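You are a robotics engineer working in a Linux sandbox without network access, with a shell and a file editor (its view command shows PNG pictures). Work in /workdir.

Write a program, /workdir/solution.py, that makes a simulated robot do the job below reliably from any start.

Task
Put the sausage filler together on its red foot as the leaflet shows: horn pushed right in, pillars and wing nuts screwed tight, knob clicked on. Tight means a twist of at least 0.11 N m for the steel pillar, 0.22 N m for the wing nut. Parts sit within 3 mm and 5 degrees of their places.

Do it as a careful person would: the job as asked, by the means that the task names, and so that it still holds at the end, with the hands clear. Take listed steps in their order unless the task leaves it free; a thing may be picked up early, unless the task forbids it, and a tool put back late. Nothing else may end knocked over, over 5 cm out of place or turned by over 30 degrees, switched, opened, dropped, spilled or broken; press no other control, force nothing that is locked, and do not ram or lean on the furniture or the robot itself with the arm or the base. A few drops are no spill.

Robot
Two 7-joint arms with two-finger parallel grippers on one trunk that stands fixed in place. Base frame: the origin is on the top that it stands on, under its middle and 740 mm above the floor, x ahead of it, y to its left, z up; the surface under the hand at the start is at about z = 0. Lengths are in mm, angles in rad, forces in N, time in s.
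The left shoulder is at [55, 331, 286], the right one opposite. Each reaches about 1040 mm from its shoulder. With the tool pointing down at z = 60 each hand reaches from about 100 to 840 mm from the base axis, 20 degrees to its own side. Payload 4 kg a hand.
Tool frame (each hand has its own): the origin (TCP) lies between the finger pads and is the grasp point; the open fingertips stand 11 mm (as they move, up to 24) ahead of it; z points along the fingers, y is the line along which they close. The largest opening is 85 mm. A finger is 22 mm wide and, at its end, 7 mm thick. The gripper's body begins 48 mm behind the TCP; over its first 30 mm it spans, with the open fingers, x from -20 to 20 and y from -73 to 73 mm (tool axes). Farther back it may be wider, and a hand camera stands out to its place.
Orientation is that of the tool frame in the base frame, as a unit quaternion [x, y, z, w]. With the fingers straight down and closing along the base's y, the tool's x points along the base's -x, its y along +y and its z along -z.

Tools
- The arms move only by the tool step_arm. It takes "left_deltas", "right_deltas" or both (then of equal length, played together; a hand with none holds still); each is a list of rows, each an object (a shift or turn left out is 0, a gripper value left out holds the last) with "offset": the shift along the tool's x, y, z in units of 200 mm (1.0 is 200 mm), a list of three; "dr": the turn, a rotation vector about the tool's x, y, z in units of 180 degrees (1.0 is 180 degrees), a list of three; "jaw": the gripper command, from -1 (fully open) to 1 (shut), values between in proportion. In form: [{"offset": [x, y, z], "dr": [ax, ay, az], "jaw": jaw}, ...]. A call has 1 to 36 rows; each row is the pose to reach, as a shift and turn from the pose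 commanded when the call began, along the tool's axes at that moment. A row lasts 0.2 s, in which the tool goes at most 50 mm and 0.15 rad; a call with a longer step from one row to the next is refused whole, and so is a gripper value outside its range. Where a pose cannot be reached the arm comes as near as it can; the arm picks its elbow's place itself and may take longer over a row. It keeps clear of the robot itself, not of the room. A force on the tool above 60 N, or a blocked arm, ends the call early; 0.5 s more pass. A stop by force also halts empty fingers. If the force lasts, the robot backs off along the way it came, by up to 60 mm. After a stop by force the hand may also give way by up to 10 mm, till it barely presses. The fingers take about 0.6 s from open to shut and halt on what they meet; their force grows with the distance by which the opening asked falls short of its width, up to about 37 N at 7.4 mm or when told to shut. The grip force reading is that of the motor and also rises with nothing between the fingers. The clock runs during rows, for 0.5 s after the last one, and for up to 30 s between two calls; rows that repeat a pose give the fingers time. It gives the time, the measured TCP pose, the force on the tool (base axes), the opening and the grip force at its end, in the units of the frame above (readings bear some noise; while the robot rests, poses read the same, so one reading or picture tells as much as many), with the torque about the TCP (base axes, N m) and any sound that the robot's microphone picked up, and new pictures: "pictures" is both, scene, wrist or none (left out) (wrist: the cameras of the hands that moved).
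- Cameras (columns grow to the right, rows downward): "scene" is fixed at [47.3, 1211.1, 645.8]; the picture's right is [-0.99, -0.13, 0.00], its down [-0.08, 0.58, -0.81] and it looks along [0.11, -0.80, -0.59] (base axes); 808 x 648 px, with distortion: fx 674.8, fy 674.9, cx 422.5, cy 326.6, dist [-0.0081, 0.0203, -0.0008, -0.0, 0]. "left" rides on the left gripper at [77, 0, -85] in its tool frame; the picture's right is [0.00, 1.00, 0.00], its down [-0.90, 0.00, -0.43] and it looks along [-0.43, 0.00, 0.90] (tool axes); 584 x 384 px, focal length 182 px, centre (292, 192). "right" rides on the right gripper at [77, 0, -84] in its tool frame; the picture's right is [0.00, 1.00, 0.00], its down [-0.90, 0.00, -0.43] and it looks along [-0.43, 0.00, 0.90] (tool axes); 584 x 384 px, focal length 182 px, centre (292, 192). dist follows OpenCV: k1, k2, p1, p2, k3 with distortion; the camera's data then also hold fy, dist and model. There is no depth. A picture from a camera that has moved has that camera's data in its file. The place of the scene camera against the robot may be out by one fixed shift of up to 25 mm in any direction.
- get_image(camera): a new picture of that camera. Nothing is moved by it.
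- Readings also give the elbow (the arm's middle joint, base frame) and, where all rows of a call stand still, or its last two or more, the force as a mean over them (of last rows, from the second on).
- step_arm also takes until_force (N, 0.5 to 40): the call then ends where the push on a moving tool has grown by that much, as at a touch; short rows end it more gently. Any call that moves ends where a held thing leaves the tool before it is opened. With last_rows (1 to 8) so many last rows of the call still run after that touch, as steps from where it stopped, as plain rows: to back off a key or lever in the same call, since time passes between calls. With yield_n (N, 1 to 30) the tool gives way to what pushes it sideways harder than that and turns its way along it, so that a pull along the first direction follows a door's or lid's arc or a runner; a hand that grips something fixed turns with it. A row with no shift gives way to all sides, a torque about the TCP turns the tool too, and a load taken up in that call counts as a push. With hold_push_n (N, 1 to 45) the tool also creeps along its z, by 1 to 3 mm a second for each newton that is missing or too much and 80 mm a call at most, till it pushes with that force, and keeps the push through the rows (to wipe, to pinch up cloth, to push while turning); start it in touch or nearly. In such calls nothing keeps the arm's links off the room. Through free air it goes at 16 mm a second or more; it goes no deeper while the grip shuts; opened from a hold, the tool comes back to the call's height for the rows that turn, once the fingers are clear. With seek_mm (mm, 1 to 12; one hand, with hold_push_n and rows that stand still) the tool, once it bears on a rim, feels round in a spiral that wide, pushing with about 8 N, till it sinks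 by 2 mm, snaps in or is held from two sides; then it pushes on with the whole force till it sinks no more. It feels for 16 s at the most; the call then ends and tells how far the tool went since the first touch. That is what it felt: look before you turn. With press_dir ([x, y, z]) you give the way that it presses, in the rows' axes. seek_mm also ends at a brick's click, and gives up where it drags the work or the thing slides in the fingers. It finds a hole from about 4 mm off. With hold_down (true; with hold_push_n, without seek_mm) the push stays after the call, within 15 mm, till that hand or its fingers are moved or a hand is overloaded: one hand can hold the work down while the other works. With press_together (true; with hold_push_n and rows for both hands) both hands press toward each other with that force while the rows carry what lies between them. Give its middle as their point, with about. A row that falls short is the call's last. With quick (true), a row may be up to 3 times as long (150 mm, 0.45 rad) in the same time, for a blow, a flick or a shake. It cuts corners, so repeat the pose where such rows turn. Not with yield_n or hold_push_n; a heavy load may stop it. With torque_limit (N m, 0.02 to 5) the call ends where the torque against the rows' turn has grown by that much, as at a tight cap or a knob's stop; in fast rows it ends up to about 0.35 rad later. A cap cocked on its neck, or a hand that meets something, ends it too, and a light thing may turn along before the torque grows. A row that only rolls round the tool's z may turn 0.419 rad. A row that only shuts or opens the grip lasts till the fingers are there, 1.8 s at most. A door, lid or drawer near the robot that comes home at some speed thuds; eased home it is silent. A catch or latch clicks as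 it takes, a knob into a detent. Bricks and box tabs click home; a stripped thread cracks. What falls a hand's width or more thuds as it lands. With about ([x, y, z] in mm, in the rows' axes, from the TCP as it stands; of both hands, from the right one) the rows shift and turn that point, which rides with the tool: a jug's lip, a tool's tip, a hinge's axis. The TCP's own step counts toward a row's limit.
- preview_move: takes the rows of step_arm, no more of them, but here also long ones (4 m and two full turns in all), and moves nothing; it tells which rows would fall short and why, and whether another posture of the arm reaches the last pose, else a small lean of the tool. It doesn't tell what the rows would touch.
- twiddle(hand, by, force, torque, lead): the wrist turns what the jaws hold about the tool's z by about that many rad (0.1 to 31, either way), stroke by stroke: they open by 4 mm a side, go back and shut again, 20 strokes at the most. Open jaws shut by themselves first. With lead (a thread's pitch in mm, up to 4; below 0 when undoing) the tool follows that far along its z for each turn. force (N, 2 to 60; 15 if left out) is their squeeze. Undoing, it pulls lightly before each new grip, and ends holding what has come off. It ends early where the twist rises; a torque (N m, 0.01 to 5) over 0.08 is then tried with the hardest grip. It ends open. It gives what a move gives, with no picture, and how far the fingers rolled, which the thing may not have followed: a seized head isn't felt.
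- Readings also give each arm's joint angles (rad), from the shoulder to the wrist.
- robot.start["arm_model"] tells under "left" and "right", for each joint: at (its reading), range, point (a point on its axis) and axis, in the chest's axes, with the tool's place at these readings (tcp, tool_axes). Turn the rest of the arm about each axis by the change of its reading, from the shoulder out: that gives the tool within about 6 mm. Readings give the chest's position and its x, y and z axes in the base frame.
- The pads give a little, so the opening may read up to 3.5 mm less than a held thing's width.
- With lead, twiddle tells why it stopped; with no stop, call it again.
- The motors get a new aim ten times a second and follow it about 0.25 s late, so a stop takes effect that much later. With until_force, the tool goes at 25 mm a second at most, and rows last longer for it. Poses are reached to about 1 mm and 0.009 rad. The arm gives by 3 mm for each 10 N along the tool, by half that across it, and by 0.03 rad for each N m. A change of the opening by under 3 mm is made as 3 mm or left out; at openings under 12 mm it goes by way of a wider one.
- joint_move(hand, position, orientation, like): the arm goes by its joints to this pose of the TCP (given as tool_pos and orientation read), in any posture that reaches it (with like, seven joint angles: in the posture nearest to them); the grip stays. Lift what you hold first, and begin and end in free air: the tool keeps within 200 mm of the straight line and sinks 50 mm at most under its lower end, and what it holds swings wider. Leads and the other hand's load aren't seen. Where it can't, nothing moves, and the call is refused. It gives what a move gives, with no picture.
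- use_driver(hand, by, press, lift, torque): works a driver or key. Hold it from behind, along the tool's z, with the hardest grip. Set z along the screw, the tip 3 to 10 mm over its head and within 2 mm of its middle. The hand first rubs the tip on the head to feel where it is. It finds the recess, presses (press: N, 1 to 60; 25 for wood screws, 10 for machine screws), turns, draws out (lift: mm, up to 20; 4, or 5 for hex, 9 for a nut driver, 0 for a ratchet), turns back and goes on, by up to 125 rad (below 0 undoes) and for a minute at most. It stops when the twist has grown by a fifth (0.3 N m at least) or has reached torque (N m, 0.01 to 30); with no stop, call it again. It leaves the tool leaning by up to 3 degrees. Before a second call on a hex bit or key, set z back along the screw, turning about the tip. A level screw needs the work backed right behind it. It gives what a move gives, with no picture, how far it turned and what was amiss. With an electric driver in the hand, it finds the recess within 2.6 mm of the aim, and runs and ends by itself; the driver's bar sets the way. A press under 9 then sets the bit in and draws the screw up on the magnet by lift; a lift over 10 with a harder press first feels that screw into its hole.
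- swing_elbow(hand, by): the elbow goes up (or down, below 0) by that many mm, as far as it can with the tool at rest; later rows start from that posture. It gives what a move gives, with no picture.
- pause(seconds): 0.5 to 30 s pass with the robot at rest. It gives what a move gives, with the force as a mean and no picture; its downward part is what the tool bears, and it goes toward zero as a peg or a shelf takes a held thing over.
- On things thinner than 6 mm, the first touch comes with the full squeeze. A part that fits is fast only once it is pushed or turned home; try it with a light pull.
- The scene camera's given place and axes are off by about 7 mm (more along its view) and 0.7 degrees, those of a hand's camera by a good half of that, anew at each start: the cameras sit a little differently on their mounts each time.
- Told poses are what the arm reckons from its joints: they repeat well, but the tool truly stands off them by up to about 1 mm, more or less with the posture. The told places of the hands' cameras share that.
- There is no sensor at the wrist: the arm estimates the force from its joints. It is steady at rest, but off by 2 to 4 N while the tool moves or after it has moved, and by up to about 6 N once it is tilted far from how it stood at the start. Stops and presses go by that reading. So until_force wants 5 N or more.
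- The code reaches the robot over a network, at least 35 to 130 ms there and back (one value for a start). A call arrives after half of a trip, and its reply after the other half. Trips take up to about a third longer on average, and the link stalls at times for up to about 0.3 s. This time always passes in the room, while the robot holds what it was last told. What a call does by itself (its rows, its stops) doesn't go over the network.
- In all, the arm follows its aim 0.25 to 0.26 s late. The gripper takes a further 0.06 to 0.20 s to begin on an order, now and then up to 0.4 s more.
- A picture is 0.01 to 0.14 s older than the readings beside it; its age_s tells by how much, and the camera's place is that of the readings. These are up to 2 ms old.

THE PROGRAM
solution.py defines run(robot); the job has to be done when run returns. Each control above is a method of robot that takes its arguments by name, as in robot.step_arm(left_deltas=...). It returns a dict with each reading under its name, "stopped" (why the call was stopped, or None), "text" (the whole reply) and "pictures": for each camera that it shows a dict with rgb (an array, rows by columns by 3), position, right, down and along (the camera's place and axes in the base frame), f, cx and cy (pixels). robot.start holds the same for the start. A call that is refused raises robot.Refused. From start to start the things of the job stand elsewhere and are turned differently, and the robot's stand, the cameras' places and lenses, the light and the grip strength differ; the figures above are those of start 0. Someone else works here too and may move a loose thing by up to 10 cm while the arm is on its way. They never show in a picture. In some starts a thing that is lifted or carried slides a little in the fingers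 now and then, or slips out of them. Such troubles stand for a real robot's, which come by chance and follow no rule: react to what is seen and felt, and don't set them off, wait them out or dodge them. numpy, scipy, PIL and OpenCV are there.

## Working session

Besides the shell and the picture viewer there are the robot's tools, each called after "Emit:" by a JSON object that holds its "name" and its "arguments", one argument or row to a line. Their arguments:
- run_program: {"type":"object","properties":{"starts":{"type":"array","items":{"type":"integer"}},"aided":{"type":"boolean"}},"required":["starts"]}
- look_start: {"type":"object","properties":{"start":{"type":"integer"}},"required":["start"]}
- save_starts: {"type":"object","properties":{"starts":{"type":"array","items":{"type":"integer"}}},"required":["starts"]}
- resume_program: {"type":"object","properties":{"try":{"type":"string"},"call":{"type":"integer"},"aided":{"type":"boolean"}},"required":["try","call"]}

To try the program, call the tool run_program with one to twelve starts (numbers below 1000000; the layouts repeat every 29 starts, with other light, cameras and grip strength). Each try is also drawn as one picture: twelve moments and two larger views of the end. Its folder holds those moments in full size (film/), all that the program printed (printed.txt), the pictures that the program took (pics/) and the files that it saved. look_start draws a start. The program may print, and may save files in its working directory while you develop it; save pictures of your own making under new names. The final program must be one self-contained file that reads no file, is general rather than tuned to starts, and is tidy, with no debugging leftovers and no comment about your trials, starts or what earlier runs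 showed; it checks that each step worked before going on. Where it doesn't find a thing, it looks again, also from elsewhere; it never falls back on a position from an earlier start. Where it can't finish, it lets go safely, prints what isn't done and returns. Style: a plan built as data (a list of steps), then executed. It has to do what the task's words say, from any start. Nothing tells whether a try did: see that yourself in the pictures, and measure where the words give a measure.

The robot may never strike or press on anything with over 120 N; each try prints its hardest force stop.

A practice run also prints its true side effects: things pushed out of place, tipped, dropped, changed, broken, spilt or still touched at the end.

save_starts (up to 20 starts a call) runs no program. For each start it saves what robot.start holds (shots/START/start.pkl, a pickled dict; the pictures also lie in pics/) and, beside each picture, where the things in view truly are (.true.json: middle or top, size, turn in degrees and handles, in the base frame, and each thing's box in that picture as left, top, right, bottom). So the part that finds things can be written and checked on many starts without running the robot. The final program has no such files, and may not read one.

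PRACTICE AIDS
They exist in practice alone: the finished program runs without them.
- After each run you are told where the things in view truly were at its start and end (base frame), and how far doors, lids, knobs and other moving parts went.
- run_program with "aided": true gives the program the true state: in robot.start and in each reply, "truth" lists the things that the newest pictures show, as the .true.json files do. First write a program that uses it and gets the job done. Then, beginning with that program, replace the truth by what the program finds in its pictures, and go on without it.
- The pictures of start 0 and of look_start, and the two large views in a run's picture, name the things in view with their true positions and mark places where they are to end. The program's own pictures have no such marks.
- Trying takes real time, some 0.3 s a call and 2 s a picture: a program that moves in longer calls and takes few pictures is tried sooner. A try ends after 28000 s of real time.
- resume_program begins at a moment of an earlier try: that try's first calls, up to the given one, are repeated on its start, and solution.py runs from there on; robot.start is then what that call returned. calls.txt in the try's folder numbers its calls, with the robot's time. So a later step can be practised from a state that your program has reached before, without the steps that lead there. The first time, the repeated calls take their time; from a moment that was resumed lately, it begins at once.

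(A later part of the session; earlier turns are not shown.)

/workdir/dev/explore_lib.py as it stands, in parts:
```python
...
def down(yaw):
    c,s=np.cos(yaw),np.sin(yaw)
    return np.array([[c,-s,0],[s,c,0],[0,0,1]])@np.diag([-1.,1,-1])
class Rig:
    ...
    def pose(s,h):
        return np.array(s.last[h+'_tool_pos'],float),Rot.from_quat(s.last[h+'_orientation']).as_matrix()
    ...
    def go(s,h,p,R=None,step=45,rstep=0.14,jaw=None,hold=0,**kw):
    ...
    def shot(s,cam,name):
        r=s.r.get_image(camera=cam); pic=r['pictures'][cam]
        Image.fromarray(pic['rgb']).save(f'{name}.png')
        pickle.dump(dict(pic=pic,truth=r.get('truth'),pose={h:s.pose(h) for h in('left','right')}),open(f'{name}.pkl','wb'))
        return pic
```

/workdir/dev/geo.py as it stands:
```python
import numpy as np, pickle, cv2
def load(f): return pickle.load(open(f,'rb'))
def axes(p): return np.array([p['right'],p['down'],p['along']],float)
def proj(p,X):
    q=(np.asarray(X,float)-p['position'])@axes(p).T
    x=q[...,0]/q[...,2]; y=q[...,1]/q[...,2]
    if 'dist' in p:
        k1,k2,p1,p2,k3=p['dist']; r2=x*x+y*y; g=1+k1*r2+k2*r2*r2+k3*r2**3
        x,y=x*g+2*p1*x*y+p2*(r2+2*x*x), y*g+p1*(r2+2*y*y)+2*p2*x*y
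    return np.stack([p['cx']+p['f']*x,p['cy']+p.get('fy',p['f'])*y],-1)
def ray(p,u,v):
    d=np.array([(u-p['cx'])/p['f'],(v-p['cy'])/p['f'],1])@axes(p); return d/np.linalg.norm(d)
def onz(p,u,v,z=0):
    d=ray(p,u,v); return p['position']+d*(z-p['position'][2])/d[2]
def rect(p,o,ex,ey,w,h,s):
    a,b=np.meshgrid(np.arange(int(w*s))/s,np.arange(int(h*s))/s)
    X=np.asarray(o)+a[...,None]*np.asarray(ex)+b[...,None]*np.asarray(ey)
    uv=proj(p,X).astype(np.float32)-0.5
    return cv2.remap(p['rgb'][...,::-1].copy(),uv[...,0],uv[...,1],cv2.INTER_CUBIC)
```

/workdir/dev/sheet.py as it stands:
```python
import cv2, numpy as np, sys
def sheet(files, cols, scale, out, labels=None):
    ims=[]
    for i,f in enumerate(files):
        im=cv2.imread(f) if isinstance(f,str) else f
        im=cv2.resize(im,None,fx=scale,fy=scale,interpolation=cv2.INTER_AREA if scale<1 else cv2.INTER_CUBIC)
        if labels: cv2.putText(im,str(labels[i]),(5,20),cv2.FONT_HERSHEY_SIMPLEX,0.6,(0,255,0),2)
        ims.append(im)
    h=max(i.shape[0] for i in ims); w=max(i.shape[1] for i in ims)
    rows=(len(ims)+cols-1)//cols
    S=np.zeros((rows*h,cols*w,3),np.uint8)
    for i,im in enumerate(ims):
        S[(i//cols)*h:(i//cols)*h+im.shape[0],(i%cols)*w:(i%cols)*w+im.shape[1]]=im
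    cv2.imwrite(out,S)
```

View /workdir/dev/out/leaf.png

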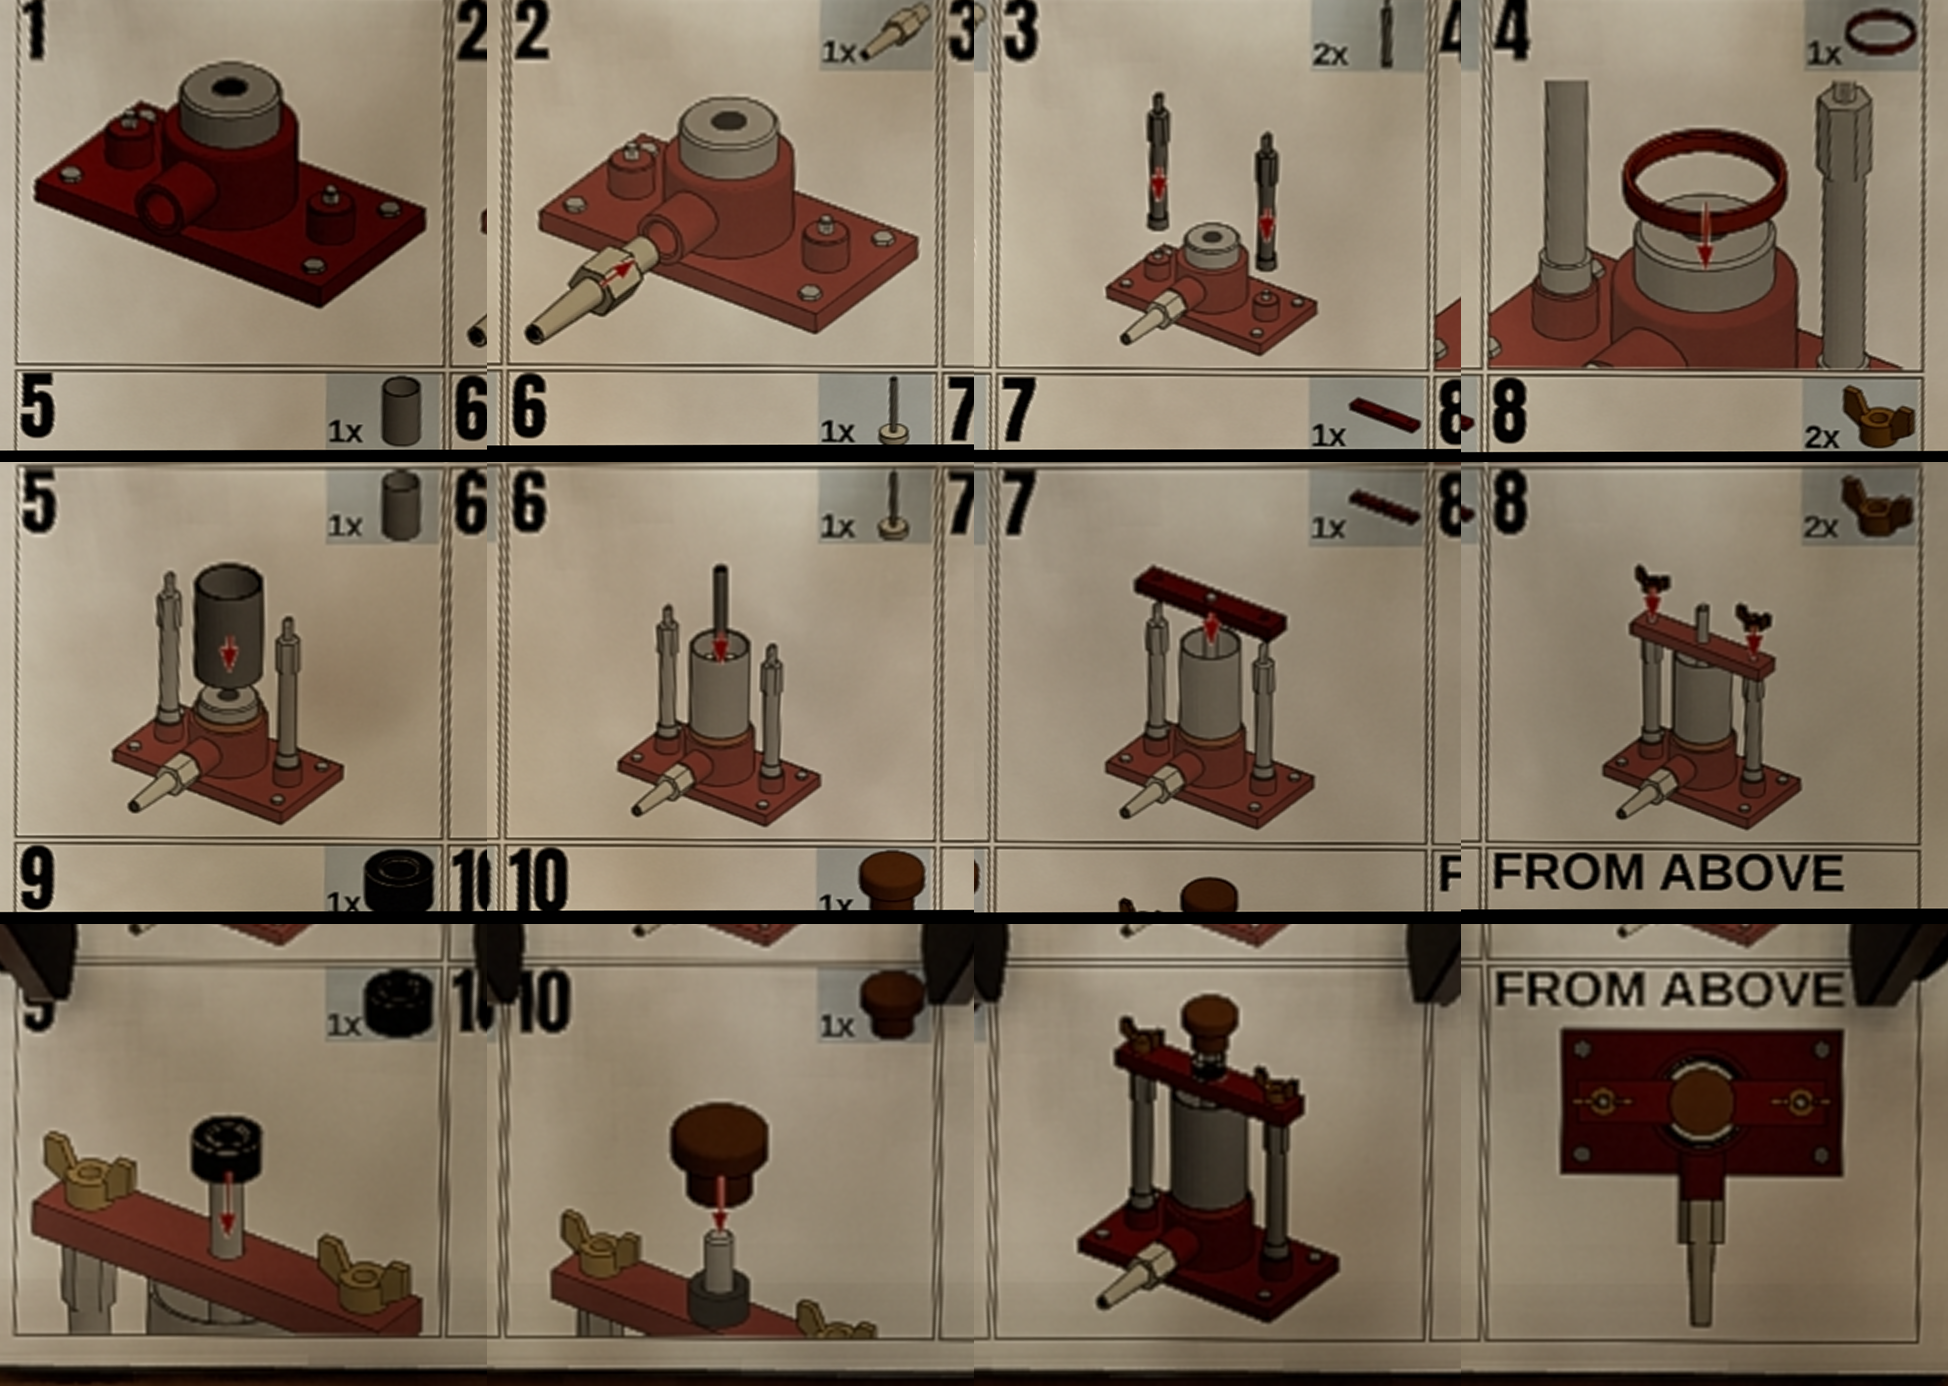

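```bash
cd /workdir
python3 - <<'E'
import sys; sys.path.insert(0,'/workdir/dev')
from geo import *
p=load('/workdir/shots/21/start.pkl')['pictures']['scene']
print(onz(p,502,338,70),onz(p,502,338,60))
print(onz(p,(747-485)/.6,210/.6,12),onz(p,(803-485)/.6,249/.6,12),onz(p,(825-485)/.6,232/.6,12))
E
cat > dev/e1.py <<'E'
def aim(target,dist,yaw,pitch=0.0):
    """tool pose whose camera has target at given distance along tool z turned; pitch tilts the tool forward"""
    R=down(yaw)@Rot.from_euler('y',pitch).as_matrix()
    d=R@np.array([-0.25,0,0.968])
    cam=np.array(target,float)-d*dist
    return cam-R@np.array([77,0,-85.]),R
def run(robot):
    g=Rig(robot)
    h='left'
    g.go('right',[400,-400,350],down(0))
    F=np.array([260,10,40.])
    g.go(h,[300,100,300],down(0))
    k=0
    for yaw,pitch,dist in [(0,0,260),(0,0,165),(0,-0.25,170),(0,0.4,175),(-0.8,0.0,170),(-1.57,0,170),(-1.57,0.45,170),(-2.4,0,170),(-3.1,0,170),(0.7,0,170)]:
        p,R=aim(F,dist,yaw,pitch)
        if yaw==0.7: g.go(h,p+[0,0,80],down(-1.2))
        try:
            g.go(h,p,R); g.shot(h,f'f{k}')
        except robot.Refused as e: print(e)
        k+=1
    g.go(h,[260,10,300],down(0))
    for name,T,views in [('pil',[277,179,100],[(0,0,190),(-1.57,0.5,200),(-1.57,1.0,190)]),('horn',[297,290,13],[(0,0,135),(-1.57,0.0,135)]),('nut',[192,329,10],[(-1.2,0,130),(-2.6,0,130)]),('bar',[114,187,14],[(-2.0,0,150),(-3.0,0,150)])]:
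        for i,(yaw,pitch,dist) in enumerate(views):
            p,R=aim(T,dist,yaw,pitch)
            try:
                q=g.cmd[h][0].copy(); q[2]=270; g.go(h,q)
                g.go(h,[p[0],p[1],270],R); g.go(h,p,R,until_force=15); g.shot(h,f'{name}{i}')
            except robot.Refused as e: print(e)
    q=g.cmd[h][0].copy(); q[2]=300; g.go(h,q); g.go(h,[350,400,330],down(0))
    h='right'
    for name,T,views in [('buf',[345,-73,7],[(0.8,0,130),(1.57,0.4,135)]),('knob',[240,-140,17],[(0.8,0,130),(1.57,0.7,140)]),('barrel',[130,-135,60],[(1.57,0,160),(1.57,0.6,160)]),('pist',[173,-268,66],[(2.6,0,200),(2.6,0.6,170)]),('ring',[104,16,4],[(2.6,0,135),(2.6,0.4,135)])]:
        for i,(yaw,pitch,dist) in enumerate(views):
            p,R=aim(T,dist,yaw,pitch)
            try:
                q=g.cmd[h][0].copy(); q[2]=270; g.go(h,q)
                g.go(h,[p[0],p[1],270],R); g.go(h,p,R,until_force=15); g.shot(h,f'{name}{i}')
            except robot.Refused as e: print(e)
    q=g.cmd[h][0].copy(); q[2]=300; g.go(h,q)
E
cat dev/explore_lib.py dev/e1.py > solution.py
```

```text
[271.37722281  23.96800673  70.        ] [277.62675401  29.02804669  60.        ]
[219.01401316  99.62728741  12.        ] [242.17944524 -67.00949617  12.        ] [315.19363546 -68.08511576  12.        ]
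```

```bash
cd /workdir; sed -i 's/F=np.array(\[260,10,40.\])/F=np.array([272,22,40.])/' dev/e1.py; cat dev/explore_lib.py dev/e1.py > solution.py
```

```text
(no output)
```

Emit:
{"name": "run_program", "arguments": {
  "starts": [21],
  "aided": true
}}

```text
start 21: the program ran to its end; ended at 241 s after 103 calls; force stops 0; side effects: none; picture: runs/006_start21/film.png
truly, at the start (base frame, mm): orange seal ring middle [104.0, 16.0, 4.0], turned 2.0 degrees; steel barrel middle [130.0, -135.0, 45.0], turned -175.0 degrees; white piston middle [173.0, -268.0, 66.0], turned 106.0 degrees; red crossbar middle [114.0, 187.0, 7.0], turned 107.0 degrees; rubber buffer middle [345.0, -73.0, 7.0], turned 86.0 degrees; white filling horn middle [297.0, 290.0, 13.0], turned -75.0 degrees; steel pillar middle [247.0, 178.0, 88.0], turned -88.0 degrees; steel pillar middle [307.0, 180.0, 88.0], turned -88.0 degrees; wing nut middle [192.0, 329.0, 11.0], turned 112.0 degrees; wing nut middle [419.0, 258.0, 11.0], turned 5.0 degrees; wooden push knob middle [240.0, -140.0, 17.0], turned 114.0 degrees; sausage filler leaflet middle [527.0, -5.0, 133.0], turned -99.0 degrees; notched end panel middle [402.0, 475.0, 112.0], turned 90.0 degrees; notched end panel middle [362.0, 475.0, 112.0], turned 90.0 degrees; clear front panel middle [322.0, 475.0, 112.0], turned 90.0 degrees; white back panel middle [282.0, 475.0, 112.0], turned 90.0 degrees
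truly, at the end (base frame, mm): orange seal ring middle [104.0, 16.0, 4.0], turned 2.0 degrees; steel barrel middle [130.0, -135.0, 45.0], turned -175.0 degrees; white piston middle [173.0, -268.0, 66.0], turned 106.0 degrees; red crossbar middle [114.0, 187.0, 7.0], turned 107.0 degrees; rubber buffer middle [345.0, -73.0, 7.0], turned 86.0 degrees; white filling horn middle [297.0, 290.0, 13.0], turned -75.0 degrees; steel pillar middle [247.0, 178.0, 88.0], turned -88.0 degrees; steel pillar middle [307.0, 180.0, 88.0], turned -88.0 degrees; wing nut middle [192.0, 329.0, 11.0], turned 112.0 degrees; wing nut middle [419.0, 258.0, 11.0], turned 5.0 degrees; wooden push knob middle [240.0, -140.0, 17.0], turned 114.0 degrees; blue link middle [190.0, -345.0, 8.0], turned -94.0 degrees
nd): the force on the tool changed by as much as was asked; the commanded pose now lies on the row's line, as far along as the tool got
go right [345.7 -14.9 270. ] err [-4.1  0.4  0.5] F [0.0, -0.4, 0.4] w 85.3 stop None
go right [ 271.  -108.1  270. ] err [-5.3  1.2 -1.5] F [0.7, -2.2, -0.7] w 85.3 stop None
go right [ 271.  -108.1   57.8] err [-1.4 -0.4 -0.6] F [-0.3, -1.1, 1.0] w 85.3 stop None
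go right [ 271.  -108.1  270. ] err [-4.7  1.5 -1. ] F [-0.7, 0.4, -1.0] w 85.3 stop None
go right [240.1 -75.3 270. ] err [-4.1  1.3 -1. ] F [0.1, 2.1, -0.6] w 85.3 stop None
go right [240.1 -75.3  28.6] err [-0.4  0.1 15.5] F [0.1, 0.0, 1.8] w 85.3 stop stopped in row 6 (right hand): the force on the tool changed by as much as was asked; the commanded pose now lies on the row's line, as far along as the tool got
go right [239.7 -75.2 270. ] err [-1.3  3.5  0.3] F [-0.7, 0.0, 1.0] w 85.3 stop None
go right [130. -98. 270.] err [-0.4  4.1 -0.4] F [0.1, 0.9, -0.4] w 85.3 stop None
go right [130.  -98.  129.9] err [-0.8  1.8 -0.5] F [-0.7, -0.6, 0.2] w 85.3 stop None
go right [130. -98. 270.] err [-1.2  4.2  0.1] F [0.0, 0.1, -1.3] w 85.3 stop None
go right [130.1 -65.  270. ] err [-0.8  3.8 -0.7] F [-0.2, 0.3, -0.2] w 85.3 stop None
go right [130.1 -65.   96.8] err [-0.2  0.9 -1. ] F [0.7, 0.6, 0.6] w 85.3 stop None
go right [130.1 -65.  270. ] err [-1.   3.8 -0.2] F [-0.4, 0.3, -0.1] w 85.3 stop None
go right [ 149.9 -254.1  270. ] err [-3.6 29.8  1.9] F [0.1, -0.2, -0.4] w 85.3 stop None
go right [ 149.9 -254.1  174.6] err [-3.7 29.7 95. ] F [0.5, 0.1, -0.5] w 85.3 stop None
go right [ 149.9 -254.1  270. ] err [-7.6 37.2 94.5] F [0.1, 0.1, -1.3] w 85.3 stop None
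go right [ 110.1 -230.2  270. ] err [-3.5 42.3 90.2] F [2.6, 0.5, -0.7] w 85.3 stop None
go right [ 110.1 -230.2  112.2] err [ 2.7 28.6 90.8] F [0.0, 0.8, -0.1] w 85.3 stop None
go right [ 110.1 -230.2  270. ] err [-4.3 42.5 90.4] F [0.6, -0.3, -1.2] w 85.3 stop None
go right [ 66.9  38.3 270. ] err [  36.2 -111.3   77.7] F [0.2, 0.2, -0.4] w 85.3 stop None
go right [66.9 38.3 49.7] err [ 101.6 -175.2   98.1] F [0.9, 0.7, 0.2] w 85.3 stop None
go right [ 66.9  38.3 270. ] err [  35.9 -111.9   77.9] F [0.4, 0.6, -1.4] w 85.3 stop None
go right [ 54.6  45.7 270. ] err [  46.7 -118.3   76.8] F [1.3, -0.1, -1.8] w 85.3 stop None
go right [54.6 45.7 29.2] err [  49.2 -132.3   77.1] F [-0.1, 0.1, 0.5] w 85.3 stop None
go right [ 54.6  45.7 300. ] err [  46.4 -118.9   47.9] F [0.4, 0.5, -1.9] w 85.3 stop None
```

```bash
cd /workdir; cut -c1-130 runs/006_start21/printed.txt | head -50; python3 - <<'E'
import sys; sys.path.insert(0,'/workdir/dev')
from sheet import sheet
import os
f=[f'runs/006_start21/f{k}.png' for k in range(10)]
f=[x for x in f if os.path.exists(x)]
sheet(f[:9],3,1,'dev/out/a.png',f)
E
```

```text
go right [ 400 -400  350] err [-0.1  0.   0.1] F [-0.2, -0.2, 0.5] w 85.3 stop None
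go left [300 100 300] err [1.  0.  0.4] F [0.5, 0.0, 1.9] w 85.3 stop None
go left [284.   22.  206.7] err [0.5 0.4 0. ] F [-1.6, 2.5, 1.3] w 85.3 stop None
go left [307.8  22.  114.7] err [-0.1  0.7  0.4] F [-1.0, 0.8, 1.6] w 85.3 stop None
go left [285.7  22.  125.6] err [-0.6  0.   0.3] F [-2.0, -1.3, 1.2] w 85.3 stop None
go left [335.5  22.  104.8] err [-0.5 -0.3 -0.1] F [-1.2, 1.5, 0.2] w 85.3 stop None
go left [296.   -2.7 119.6] err [-0.6 -0.3 -0.8] F [0.0, 1.5, 1.8] w 85.3 stop None
go left [272.  -12.5 119.6] err [-0.8 -0.2 -0.2] F [0.2, 0.6, 1.2] w 85.3 stop None
go left [272.1 -43.7  96.6] err [-0.3  0.2  0.1] F [-2.1, -0.1, 1.7] w 85.3 stop None
go left [246.6  -1.3 119.6] err [ 0.1 -2.4 -1.5] F [0.0, 0.5, 1.0] w 85.3 stop None
go left [237.5  20.6 119.6] err [  7.5 -23.4  -1.8] F [0.5, 0.8, 1.0] w 85.3 stop None
go left [298.4  44.2 199.6] err [-26.7   9.7   0.1] F [-3.5, 0.3, -0.7] w 85.3 stop None
go left [298.4  44.2 119.6] err [-25.6  11.8   0.4] F [-1.4, 0.9, 1.4] w 85.3 stop None
go left [260  10 300] err [  4.6 -10.1  -0.9] F [-1.6, -0.2, -0.2] w 85.3 stop None
go left [260.  10. 270.] err [ 5.3 -8.6 -1.7] F [-2.6, -0.2, 1.6] w 85.3 stop None
go left [306.5 179.  270. ] err [-123.6  -23.2    1.3] F [0.5, -1.3, 1.8] w 85.3 stop None
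go left [306.5 179.  198.9] err [-122.   -21.3    1.2] F [-0.2, -0.2, 1.7] w 85.3 stop None
go left [306.5 179.  270. ] err [-123.5  -23.8    1.1] F [-0.1, 0.5, -1.3] w 85.3 stop None
go left [277.1 103.2 270. ] err [-62.7 -23.3  -0.4] F [-0.4, 2.3, -1.4] w 85.3 stop None
go left [277.1 103.2 182.4] err [-61.6 -20.4   0. ] F [-0.3, 1.4, 1.8] w 85.3 stop None
go left [277.1 103.2 270. ] err [-63.4 -23.    0.2] F [-1.9, 0.7, -1.4] w 85.3 stop None
go left [277.1  79.8 270. ] err [-48.2 -15.3   0.7] F [0.1, 1.4, -1.8] w 85.3 stop None
go left [277.1  79.8 128.6] err [-42.  -15.8   0.2] F [1.7, 0.4, 1.2] w 85.3 stop None
go left [277.1  79.8 270. ] err [-48.  -14.5   0.6] F [0.5, 1.9, -1.5] w 85.3 stop None
go left [340.2 290.  270. ] err [-195.6  -59.1   -4. ] F [0.2, 0.6, -0.6] w 85.3 stop None
go left [340.2 290.   58.7] err [-205.4  -57.1  121. ] F [-1.4, 1.5, 2.3] w 85.3 stop None
go left [340.2 290.  270. ] err [-181.4  -60.9  119.3] F [-2.2, 3.2, -1.6] w 85.3 stop None
go left [297.  246.8 270. ] err [-152.1  -77.5  119.8] F [-0.5, 2.1, 0.9] w 85.3 stop None
go left [297.  246.8  58.7] err [-176.3  -72.3  121.8] F [-1.2, 0.4, 3.2] w 85.3 stop None
go left [297.  246.8 270. ] err [-151.9  -77.5  120.2] F [-1.1, 0.7, 0.2] w 85.3 stop None
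go left [208.1 287.5 270. ] err [-159.6 -129.   130.6] F [-0.3, -0.4, 1.4] w 85.3 stop None
go left [208.1 287.5  50.8] err [-185.2 -124.8  132.6] F [-1.4, 0.6, 2.0] w 85.3 stop None
go left [208.1 287.5 270. ] err [-160.1 -129.3  130.9] F [0.3, 2.2, -0.8] w 85.3 stop None
go left [153.9 306.1 270. ] err [-160.5 -160.7  136.7] F [-0.1, 0.6, 1.8] w 85.3 stop None
go left [153.9 306.1  50.8] err [-186.2 -155.8  138.6] F [-2.0, 1.0, 1.2] w 85.3 stop None
go left [153.9 306.1 270. ] err [-160.5 -160.9  137.1] F [-0.9, 1.3, -0.1] w 85.3 stop None
go left [ 97.6 151.1 270. ] err [ -78.  -138.9  131.2] F [-1.4, 0.5, 1.1] w 85.3 stop None
go left [ 97.6 151.1  74.2] err [ -83.7 -137.1  278.6] F [-1.7, 2.2, 2.5] w 85.3 stop None
go left [ 97.6 151.1 270. ] err [ -71.1 -136.   199.7] F [-1.6, -0.3, -0.6] w 85.3 stop None
go left [ 74.9 181.4 270. ] err [ -50.6 -163.3  199.4] F [-0.8, 0.2, -0.8] w 85.3 stop None
go left [ 74.9 181.4  74.2] err [ -63.9 -163.2  278.5] F [-0.7, 0.3, 2.1] w 85.3 stop None
go left [ 74.9 181.4 300. ] err [ -49.1 -161.8  183.1] F [-1.5, 0.2, -1.2] w 85.3 stop None
go left [350 400 330] err [-482.8  -68.8  199.4] F [-0.5, -0.1, 1.7] w 85.3 stop None
go right [ 400. -400.  270.] err [-0.2  0.2 -0.5] F [-0.3, -0.2, -1.0] w 85.3 stop None
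go right [376.  -41.1 270. ] err [ 0.6  0.5 -0.3] F [-1.2, 0.0, -0.5] w 85.3 stop None
go right [376.  -41.1  47.8] err [-0.2 -0.  -0.4] F [1.8, -1.2, 0.6] w 85.3 stop None
go right [376.  -41.1 270. ] err [ 0.2 -0.3 -0.6] F [1.1, -1.5, -0.1] w 85.3 stop None
go right [345.  -15.4 270. ] err [ 0.9  0.5 -0.6] F [0.5, -0.6, -0.7] w 85.3 stop None
go right [345.  -15.4  32.2] err [ 0.7  0.5 14.5] F [0.1, -0.8, 1.0] w 85.3 stop stopped in row 6 (right hand): the force on the t
go right [345.7 -14.9 270. ] err [-4.1  0.4  0.5] F [0.0, -0.4, 0.4] w 85.3 stop None
```

View /workdir/dev/out/a.png

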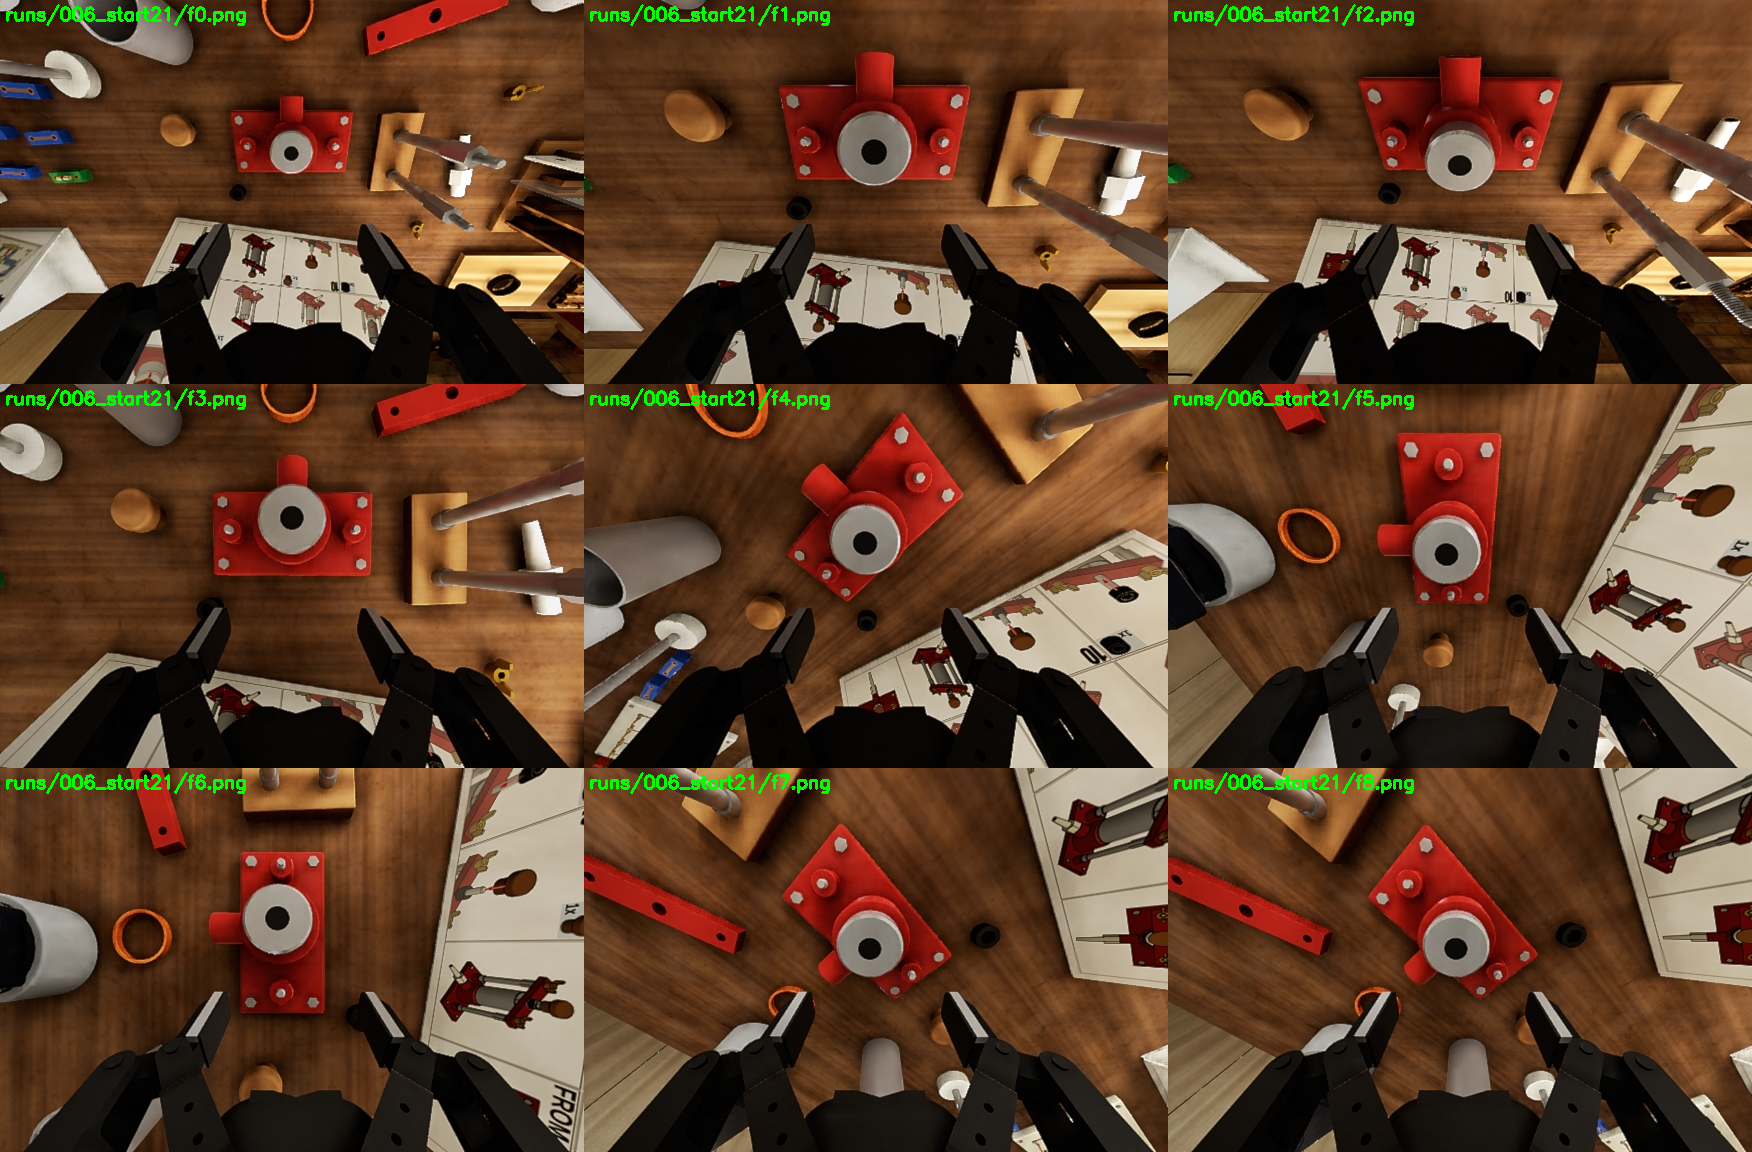

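```bash
cd /workdir; cat > dev/e1.py <<'E'
def run(robot):
    g=Rig(robot)
    h='left'
    def pv(h,p,R):
        p0,R0=g.pose(h)
        rows=[dict(offset=list(R0.T@(np.array(p,float)-p0)/200),dr=list(Rot.from_matrix(R0.T@R).as_rotvec()/np.pi))]
        t=time.time(); r=robot.preview_move(**{h+'_deltas':rows}); print(p,round(time.time()-t,2),{k:v for k,v in r.items() if k!='text'}, r['text'])
    pv('left',[300,100,100],down(0))
    pv('left',[300,500,100],down(0))
    pv('left',[170,340,30],down(-1.5))
    pv('right',[37,212,120],down(0))
    pv('right',[0,122,20],down(0))
    pv('right',[100,16,10],down(0))
    t=time.time()
    r=robot.joint_move(hand='left',position=[300,200,300],orientation=list(Rot.from_matrix(down(-2)).as_quat())); print(time.time()-t, r['text']); print([k for k in r]); g.last=r
    # small moves
    def rel(h,d,n=1,**kw):
        p0,R0=g.pose(h); t=time.time()
        rows=[dict(offset=list(R0.T@np.array(d,float)/200))]*n
        g.last=robot.step_arm(**{h+'_deltas':rows},**kw); p1,R1=g.pose(h)
        print('rel',d,n,np.round(p1-p0,2),np.round(Rot.from_matrix(R1@R0.T).as_rotvec(),4),g.last[h+'_ft_force'],g.last['t'],round(time.time()-t,2))
    for d in [(0,0,0),(0.3,0,0),(0.3,0,0),(0.3,0,0),(0,0.5,0),(0,-0.5,0),(-1,0,0),(1,0,0),(0,0,-2),(0,0,-20),(0,0,0),(0,0,20),(0,0,0),(20,0,0),(-20,0,0),(0.2,0.2,0),(-0.2,-0.2,0),(3,0,0),(-3,0,0)]:
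        rel(h,d)
    rel(h,(0,0,0),4)
    rel(h,(0,0,-10),4)
    for j in (0,0.5,0.8,1,-0.5,-1):
        r=robot.step_arm(left_deltas=[dict(jaw=j)]); print(j,r['left_width'],r['left_gripper_force'],r['t'])
    t=time.time(); r=robot.step_arm(left_deltas=[dict(jaw=-1)],pictures='wrist'); print(time.time()-t, list(r['pictures']))
E
cat dev/explore_lib.py dev/e1.py > solution.py
```

```text
(no output)
```

Emit:
{"name": "run_program", "arguments": {
  "starts": [21]
}}

```text
start 21: the program ran to its end; ended at 36 s after 35 calls; force stops 0; side effects: none; picture: runs/007_start21/film.png
truly, at the start (base frame, mm): orange seal ring middle [104.0, 16.0, 4.0], turned 2.0 degrees; steel barrel middle [130.0, -135.0, 45.0], turned -175.0 degrees; white piston middle [173.0, -268.0, 66.0], turned 106.0 degrees; red crossbar middle [114.0, 187.0, 7.0], turned 107.0 degrees; rubber buffer middle [345.0, -73.0, 7.0], turned 86.0 degrees; white filling horn middle [297.0, 290.0, 13.0], turned -75.0 degrees; steel pillar middle [247.0, 178.0, 88.0], turned -88.0 degrees; steel pillar middle [307.0, 180.0, 88.0], turned -88.0 degrees; wing nut middle [192.0, 329.0, 11.0], turned 112.0 degrees; wing nut middle [419.0, 258.0, 11.0], turned 5.0 degrees; wooden push knob middle [240.0, -140.0, 17.0], turned 114.0 degrees; sausage filler leaflet middle [527.0, -5.0, 133.0], turned -99.0 degrees; notched end panel middle [402.0, 475.0, 112.0], turned 90.0 degrees; notched end panel middle [362.0, 475.0, 112.0], turned 90.0 degrees; clear front panel middle [322.0, 475.0, 112.0], turned 90.0 degrees; white back panel middle [282.0, 475.0, 112.0], turned 90.0 degrees
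truly, at the end (base frame, mm): orange seal ring middle [104.0, 16.0, 4.0], turned 2.0 degrees; steel barrel middle [130.0, -135.0, 45.0], turned -175.0 degrees; white piston middle [173.0, -268.0, 66.0], turned 106.0 degrees; red crossbar middle [114.0, 187.0, 7.0], turned 107.0 degrees; rubber buffer middle [345.0, -73.0, 7.0], turned 86.0 degrees; white filling horn middle [297.0, 290.0, 13.0], turned -75.0 degrees; steel pillar middle [247.0, 178.0, 88.0], turned -88.0 degrees; steel pillar middle [307.0, 180.0, 88.0], turned -88.0 degrees; wing nut middle [192.0, 329.0, 11.0], turned 112.0 degrees; wing nut middle [419.0, 258.0, 11.0], turned 5.0 degrees; wooden push knob middle [240.0, -140.0, 17.0], turned 114.0 degrees; sausage filler leaflet middle [527.0, -5.0, 133.0], turned -99.0 degrees; pillar block middle [277.0, 179.0, 13.0], turned 2.0 degrees; white back panel middle [282.0, 475.0, 112.0], turned 90.0 degrees; clear front panel middle [322.0, 475.0, 112.0], turned 90.0 degrees; notched end panel middle [362.0, 475.0, 112.0], turned 90.0 degrees
right_wrist_torque: [0.0, 0.02, -0.01]
right_width: 85.3
right_gripper_force: 0.0
right_joint angles: [0.045, 0.377, -0.661, 1.421, 0.23, 1.422, 2.431]
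right_elbow: [212.0, -330.1, 677.8]
chest position: [-0.1, -0.0, 285.8]
chest axes: [[1.0, 0.0, 0.0], [0.0, 1.0, 0.0], [0.0, 0.0, 1.0]]
['stopped', 'text', 't', 'left_tool_pos', 'left_orientation', 'left_ft_force', 'left_wrist_torque', 'left_width', 'left_gripper_force', 'left_joint angles', 'left_elbow', 'right_tool_pos', 'right_orientation', 'right_ft_force', 'right_wrist_torque', 'right_width', 'right_gripper_force', 'right_joint angles', 'right_elbow', 'chest position', 'chest axes', 'pictures']
rel (0, 0, 0) 1 [0. 0. 0.] [-0.0034 -0.0022 -0.    ] [-2.6, 1.5, 3.3] 11.4 0.87
rel (0.3, 0, 0) 1 [0. 0. 0.] [0. 0. 0.] [-2.6, 1.5, 3.3] 12.2 0.52
rel (0.3, 0, 0) 1 [ 0.7 -0.6  0.1] [0.0006 0.0028 0.    ] [-2.4, 1.7, 2.8] 12.9 0.51
rel (0.3, 0, 0) 1 [ 1.   0.8 -0.1] [-0.0006 -0.0028 -0.    ] [-2.1, 1.0, 2.9] 13.7 0.54
rel (0, 0.5, 0) 1 [0. 0. 0.] [0. 0. 0.] [-2.2, 1.0, 3.0] 14.5 0.52
rel (0, -0.5, 0) 1 [0. 0. 0.] [0. 0. 0.] [-2.2, 1.0, 3.1] 15.2 0.53
rel (-1, 0, 0) 1 [-1.7 -0.2  0.3] [0. 0. 0.] [-2.1, 1.2, 2.3] 16.0 0.51
rel (1, 0, 0) 1 [ 1.4  0.3 -0.3] [0.0006 0.0028 0.    ] [-2.3, 0.4, 2.3] 16.8 0.77
rel (0, 0, -2) 1 [ 0.1 -0.3 -2. ] [-0.0006 -0.0028 -0.    ] [-1.6, 0.3, 2.6] 17.5 0.48
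rel (0, 0, -20) 1 [ -0.2   0.1 -20.4] [0.0006 0.0028 0.0017] [-1.0, 0.1, 1.3] 18.3 0.5
rel (0, 0, 0) 1 [-0.1 -0.1  0.5] [-0.0006 -0.0028 -0.0017] [-0.8, 0.0, 1.4] 19.1 0.48
rel (0, 0, 20) 1 [ 0.   0.  19.7] [ 0.0017  0.0011 -0.0011] [0.2, -0.5, -1.0] 19.8 0.49
rel (0, 0, 0) 1 [ 0.  -0.1  0.1] [0. 0. 0.] [-0.3, 0.0, -0.7] 20.6 0.46
rel (20, 0, 0) 1 [20.  -0.3 -0.5] [0.0006 0.0028 0.0011] [-4.5, 1.2, 1.6] 21.4 0.59
rel (-20, 0, 0) 1 [-20.    0.6   0.2] [-0.0012 -0.0055 -0.0011] [-0.7, 1.2, 0.0] 22.1 0.82
rel (0.2, 0.2, 0) 1 [0.2 0.2 0.1] [0.0006 0.0028 0.    ] [-0.7, 1.5, 0.3] 22.9 0.43
rel (-0.2, -0.2, 0) 1 [-0.1 -0.2  0. ] [0. 0. 0.] [-0.3, 2.0, 0.5] 23.7 0.43
rel (3, 0, 0) 1 [ 3.1  0.  -0.1] [-0.0011  0.0017  0.0011] [-3.4, 2.6, 1.4] 24.4 0.46
rel (-3, 0, 0) 1 [-3.1  0.   0. ] [ 0.0022 -0.0034 -0.    ] [-2.3, 1.6, 2.0] 25.2 0.44
rel (0, 0, 0) 4 [ 0.  -0.1  0. ] [-0.0028  0.0006 -0.    ] [-2.4, 1.8, 1.9] 26.6 0.8
rel (0, 0, -10) 4 [-0.2 -0.2 -9.9] [ 0.0028 -0.0006  0.    ] [-0.3, 0.4, 3.7] 27.9 1.19
0 42.4 0.0 29.5
0.5 21.3 0.1 30.5
0.8 8.8 0.0 31.6
1 0.0 35.3 32.6
-0.5 64.0 0.1 34.0
-1 84.8 0.0 35.1
0.9090538024902344 ['left']
```

```bash
cd /workdir; cat runs/007_start21/printed.txt | cut -c1-900 | head -40
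```

```text
[300, 100, 100] 0.13 {'stopped': None, 'every row is in reach': '', 'pictures': {}} every row is in reach
[300, 500, 100] 0.08 {'stopped': None, 'every row is in reach': '', 'pictures': {}} every row is in reach
[170, 340, 30] 0.19 {'stopped': None, 'left hand would fall short': 'row 1 (row 1: joint 4 at its end (1 is at the shoulder); short by 117.0 mm and 0.401 rad; no clear posture reaches the last pose from here; it does with the tool turned by [-0.035, 0.524, 0.0] rad about the base axes)', 'pictures': {}} left hand would fall short: row 1 (row 1: joint 4 at its end (1 is at the shoulder); short by 117.0 mm and 0.401 rad; no clear posture reaches the last pose from here; it does with the tool turned by [-0.035, 0.524, 0.0] rad about the base axes)
[37, 212, 120] 0.24 {'stopped': None, 'right hand would fall short': "row 1 (row 1: the arm would meet the robot's body; short by 15.0 mm and 0.0 rad; no clear posture reaches the last pose from here; it does with the tool turned by [0.192, 0.192, 0.0] rad about the base axes)", 'pictures': {}} right hand would fall short: row 1 (row 1: the arm would meet the robot's body; short by 15.0 mm and 0.0 rad; no clear posture reaches the last pose from here; it does with the tool turned by [0.192, 0.192, 0.0] rad about the base axes)
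[0, 122, 20] 0.08 {'stopped': None, 'every row is in reach': '', 'pictures': {}} every row is in reach
[100, 16, 10] 0.22 {'stopped': None, 'right hand would fall short': "row 1 (row 1: the arm would meet the robot's body; short by 15.0 mm and 0.0 rad; no clear posture reaches the last pose from here; it does with the tool turned by [-0.192, 0.192, 0.0] rad about the base axes)", 'pictures': {}} right hand would fall short: row 1 (row 1: the arm would meet the robot's body; short by 15.0 mm and 0.0 rad; no clear posture reaches the last pose from here; it does with the tool turned by [-0.192, 0.192, 0.0] rad about the base axes)
5.820925712585449 t: 10.6
left_tool_pos: [299.7, 200.0, 300.0]
left_orientation: [0.841, 0.54, 0.001, -0.002]
left_ft_force: [-2.6, 1.6, 3.3]
left_wrist_torque: [-0.21, -0.53, -0.04]
left_width: 85.3
left_gripper_force: 0.0
left_joint angles: [-1.496, -0.756, -1.033, 1.922, -0.63, 1.648, -0.588]
left_elbow: [29.9, 39.0, 588.8]
right_tool_pos: [443.3, -122.5, 323.8]
right_orientation: [0.001, 1.0, 0.0, -0.001]
right_ft_force: [0.1, -0.1, 0.0]
right_wrist_torque: [0.0, 0.02, -0.01]
right_width: 85.3
right_gripper_force: 0.0
right_joint angles: [0.045, 0.377, -0.661, 1.421, 0.23, 1.422, 2.431]
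right_elbow: [212.0, -330.1, 677.8]
chest position: [-0.1, -0.0, 285.8]
chest axes: [[1.0, 0.0, 0.0], [0.0, 1.0, 0.0], [0.0, 0.0, 1.0]]
['stopped', 'text', 't', 'left_tool_pos', 'left_orientation', 'left_ft_force', 'left_wrist_torque', 'left_width', 'left_gripper_force', 'left_joint angles', 'left_elbow', 'right_tool_pos', 'right_orientation', 'right_ft_force', 'right_wrist_torque', 'right_width', 'right_gripper_force', 'right_joint angles', 'right_elbow', 'chest position', 'chest axes', 'pictures']
rel (0, 0, 0) 1 [0. 0. 0.] [-0.0034 -0.0022 -0.    ] [-2.6, 1.5, 3.3] 11.4 0.87
rel (0.3, 0, 0) 1 [0. 0. 0.] [0. 0. 0.] [-2.6, 1.5, 3.3] 12.2 0.52
rel (0.3, 0, 0) 1 [ 0.7 -0.6  0.1] [0.0006 0.0028 0.    ] [-2.4, 1.7, 2.8] 12.9 0.51
rel (0.3, 0, 0) 1 [ 1.   0.8 -0.1] [-0.0006 -0.0028 -0.    ] [-2.1, 1.0, 2.9] 13.7 0.54
rel (0, 0.5, 0) 1 [0. 0. 0.] [0. 0. 0.] [-2.2, 1.0, 3.0] 14.5 0.52
rel (0, -0.5, 0) 1 [0. 0. 0.] [0. 0. 0.] [-2.2, 1.0, 3.1] 15.2 0.53
rel (-1, 0, 0) 1 [-1.7 -0.2  0.3] [0. 0. 0.] [-2.1, 1.2, 2.3] 16.0 0.51
rel (1, 0, 0) 1 [ 1.4  0.3 -0.3] [0.0006 0.0028 0.    ] [-2.3, 0.4, 2.3] 16.8 0.77
rel (0, 0, -2) 1 [ 0.1 -0.3 -2. ] [-0.0006 -0.0028 -0.    ] [-1.6, 0.3, 2.6] 17.5 0.48
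rel (0, 0, -20) 1 [ -0.2   0.1 -20.4] [0.0006 0.0028 0.0017] [-1.0, 0.1, 1.3] 18.3 0.5
rel (0, 0, 0) 1 [-0.1 -0.1  0.5] [-0.0006 -0.0028 -0.0017] [-0.8, 0.0, 1.4] 19.1 0.48
rel (0, 0, 20) 1 [ 0.   0.  19.7] [ 0.0017  0.0011 -0.0011] [0.2, -0.5, -1.0] 19.8 0.49
rel (0, 0, 0) 1 [ 0.  -0.1  0.1] [0. 0. 0.] [-0.3, 0.0, -0.7] 20.6 0.46
rel (20, 0, 0) 1 [20.  -0.3 -0.5] [0.0006 0.0028 0.0011] [-4.5, 1.2, 1.6] 21.4 0.59
```

```bash
cd /workdir
cat > dev/e1.py <<'E'
def run(robot):
    g=Rig(robot)
    h='left'
    c=robot.start['pictures']['scene']
    P=c['position']+c['along']*560+c['down']*110
    for k,(sx,j) in enumerate([(0,-1),(0,1),(1,-1),(1,0.3),(1,1)]):
        z=c['down']; x=c['right'] if sx==0 else -c['along']
        R=np.c_[x,np.cross(z,x),z]
        U,_,V=np.linalg.svd(R); R=U@V
        g.go(h,P,R,jaw=j,hold=4); g.shot('scene',f'h{k}'); g.shot('left',f'w{k}')
E
cat dev/explore_lib.py dev/e1.py > solution.py
```

```text
(no output)
```

Emit:
{"name": "run_program", "arguments": {
  "starts": [0]
}}

```text
start 0: the program ran to its end; ended at 15 s after 15 calls; force stops 0; side effects: none; picture: runs/008_start0/film.png
truly, at the start (base frame, mm): orange seal ring middle [115.0, 222.0, 4.0], turned 111.0 degrees; steel barrel middle [213.0, 356.0, 45.0], turned -95.0 degrees; white piston middle [280.0, 203.0, 66.0], turned 38.0 degrees; red crossbar middle [429.0, 511.0, 7.0], turned 95.0 degrees; rubber buffer middle [421.0, 165.0, 7.0], turned 131.0 degrees; white filling horn middle [266.0, 751.0, 13.0], turned -110.0 degrees; steel pillar middle [285.0, 622.0, 88.0], turned -77.0 degrees; steel pillar middle [344.0, 636.0, 88.0], turned -77.0 degrees; wing nut middle [96.0, 805.0, 11.0], turned 90.0 degrees; wing nut middle [174.0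, 720.0, 11.0], turned -165.0 degrees; wooden push knob middle [375.0, 313.0, 17.0], turned 147.0 degrees; blue link middle [357.0, 20.0, 8.0], turned -94.0 degrees; blue link middle [295.0, 23.0, 8.0], turned -89.0 degrees; green resistor block middle [364.0, 104.0, 11.0], turned -87.0 degrees; blue link middle [302.0, 103.0, 8.0], turned -87.0 degrees; blue link middle [235.0, 20.0, 8.0], turned -87.0 degrees
truly, at the end (base frame, mm): steel barrel middle [213.0, 356.0, 45.0], turned -95.0 degrees; white piston middle [280.0, 203.0, 66.0], turned 38.0 degrees; red crossbar middle [429.0, 511.0, 7.0], turned 95.0 degrees; rubber buffer middle [421.0, 165.0, 7.0], turned 131.0 degrees; white filling horn middle [266.0, 751.0, 13.0], turned -110.0 degrees; steel pillar middle [285.0, 622.0, 88.0], turned -77.0 degrees; steel pillar middle [344.0, 636.0, 88.0], turned -77.0 degrees; wing nut middle [96.0, 805.0, 11.0], turned 90.0 degrees; wing nut middle [174.0, 720.0, 11.0], turned -165.0 degrees; wooden push knob middle [375.0, 313.0, 17.0], turned 147.0 degrees; white back panel middle [332.0, 925.0, 112.0], turned 90.0 degrees; clear front panel middle [372.0, 925.0, 112.0], turned 90.0 degrees; blue link middle [357.0, 20.0, 8.0], turned -94.0 degrees; blue link middle [295.0, 23.0, 8.0], turned -89.0 degrees; green resistor block middle [364.0, 104.0, 11.0], turned -87.0 degrees; blue link middle [302.0, 103.0, 8.0], turned -87.0 degrees
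go left [ 98.5 825.9 227.8] err [-0.2  0.1 -0.4] F [-0.5, 0.4, 1.7] w 85.1 stop None
go left [ 98.5 825.9 227.8] err [-0.2  0.2 -0.4] F [-0.5, 0.2, 1.6] w 0.0 stop None
go left [ 98.5 825.9 227.8] err [ 0.1  0.1 -0.4] F [2.0, -0.8, 1.1] w 85.1 stop None
go left [ 98.5 825.9 227.8] err [ 0.1  0.1 -0.3] F [2.0, -0.8, 1.2] w 30.0 stop None
go left [ 98.5 825.9 227.8] err [ 0.1  0.1 -0.3] F [1.9, -0.8, 1.3] w 0.0 stop None
```

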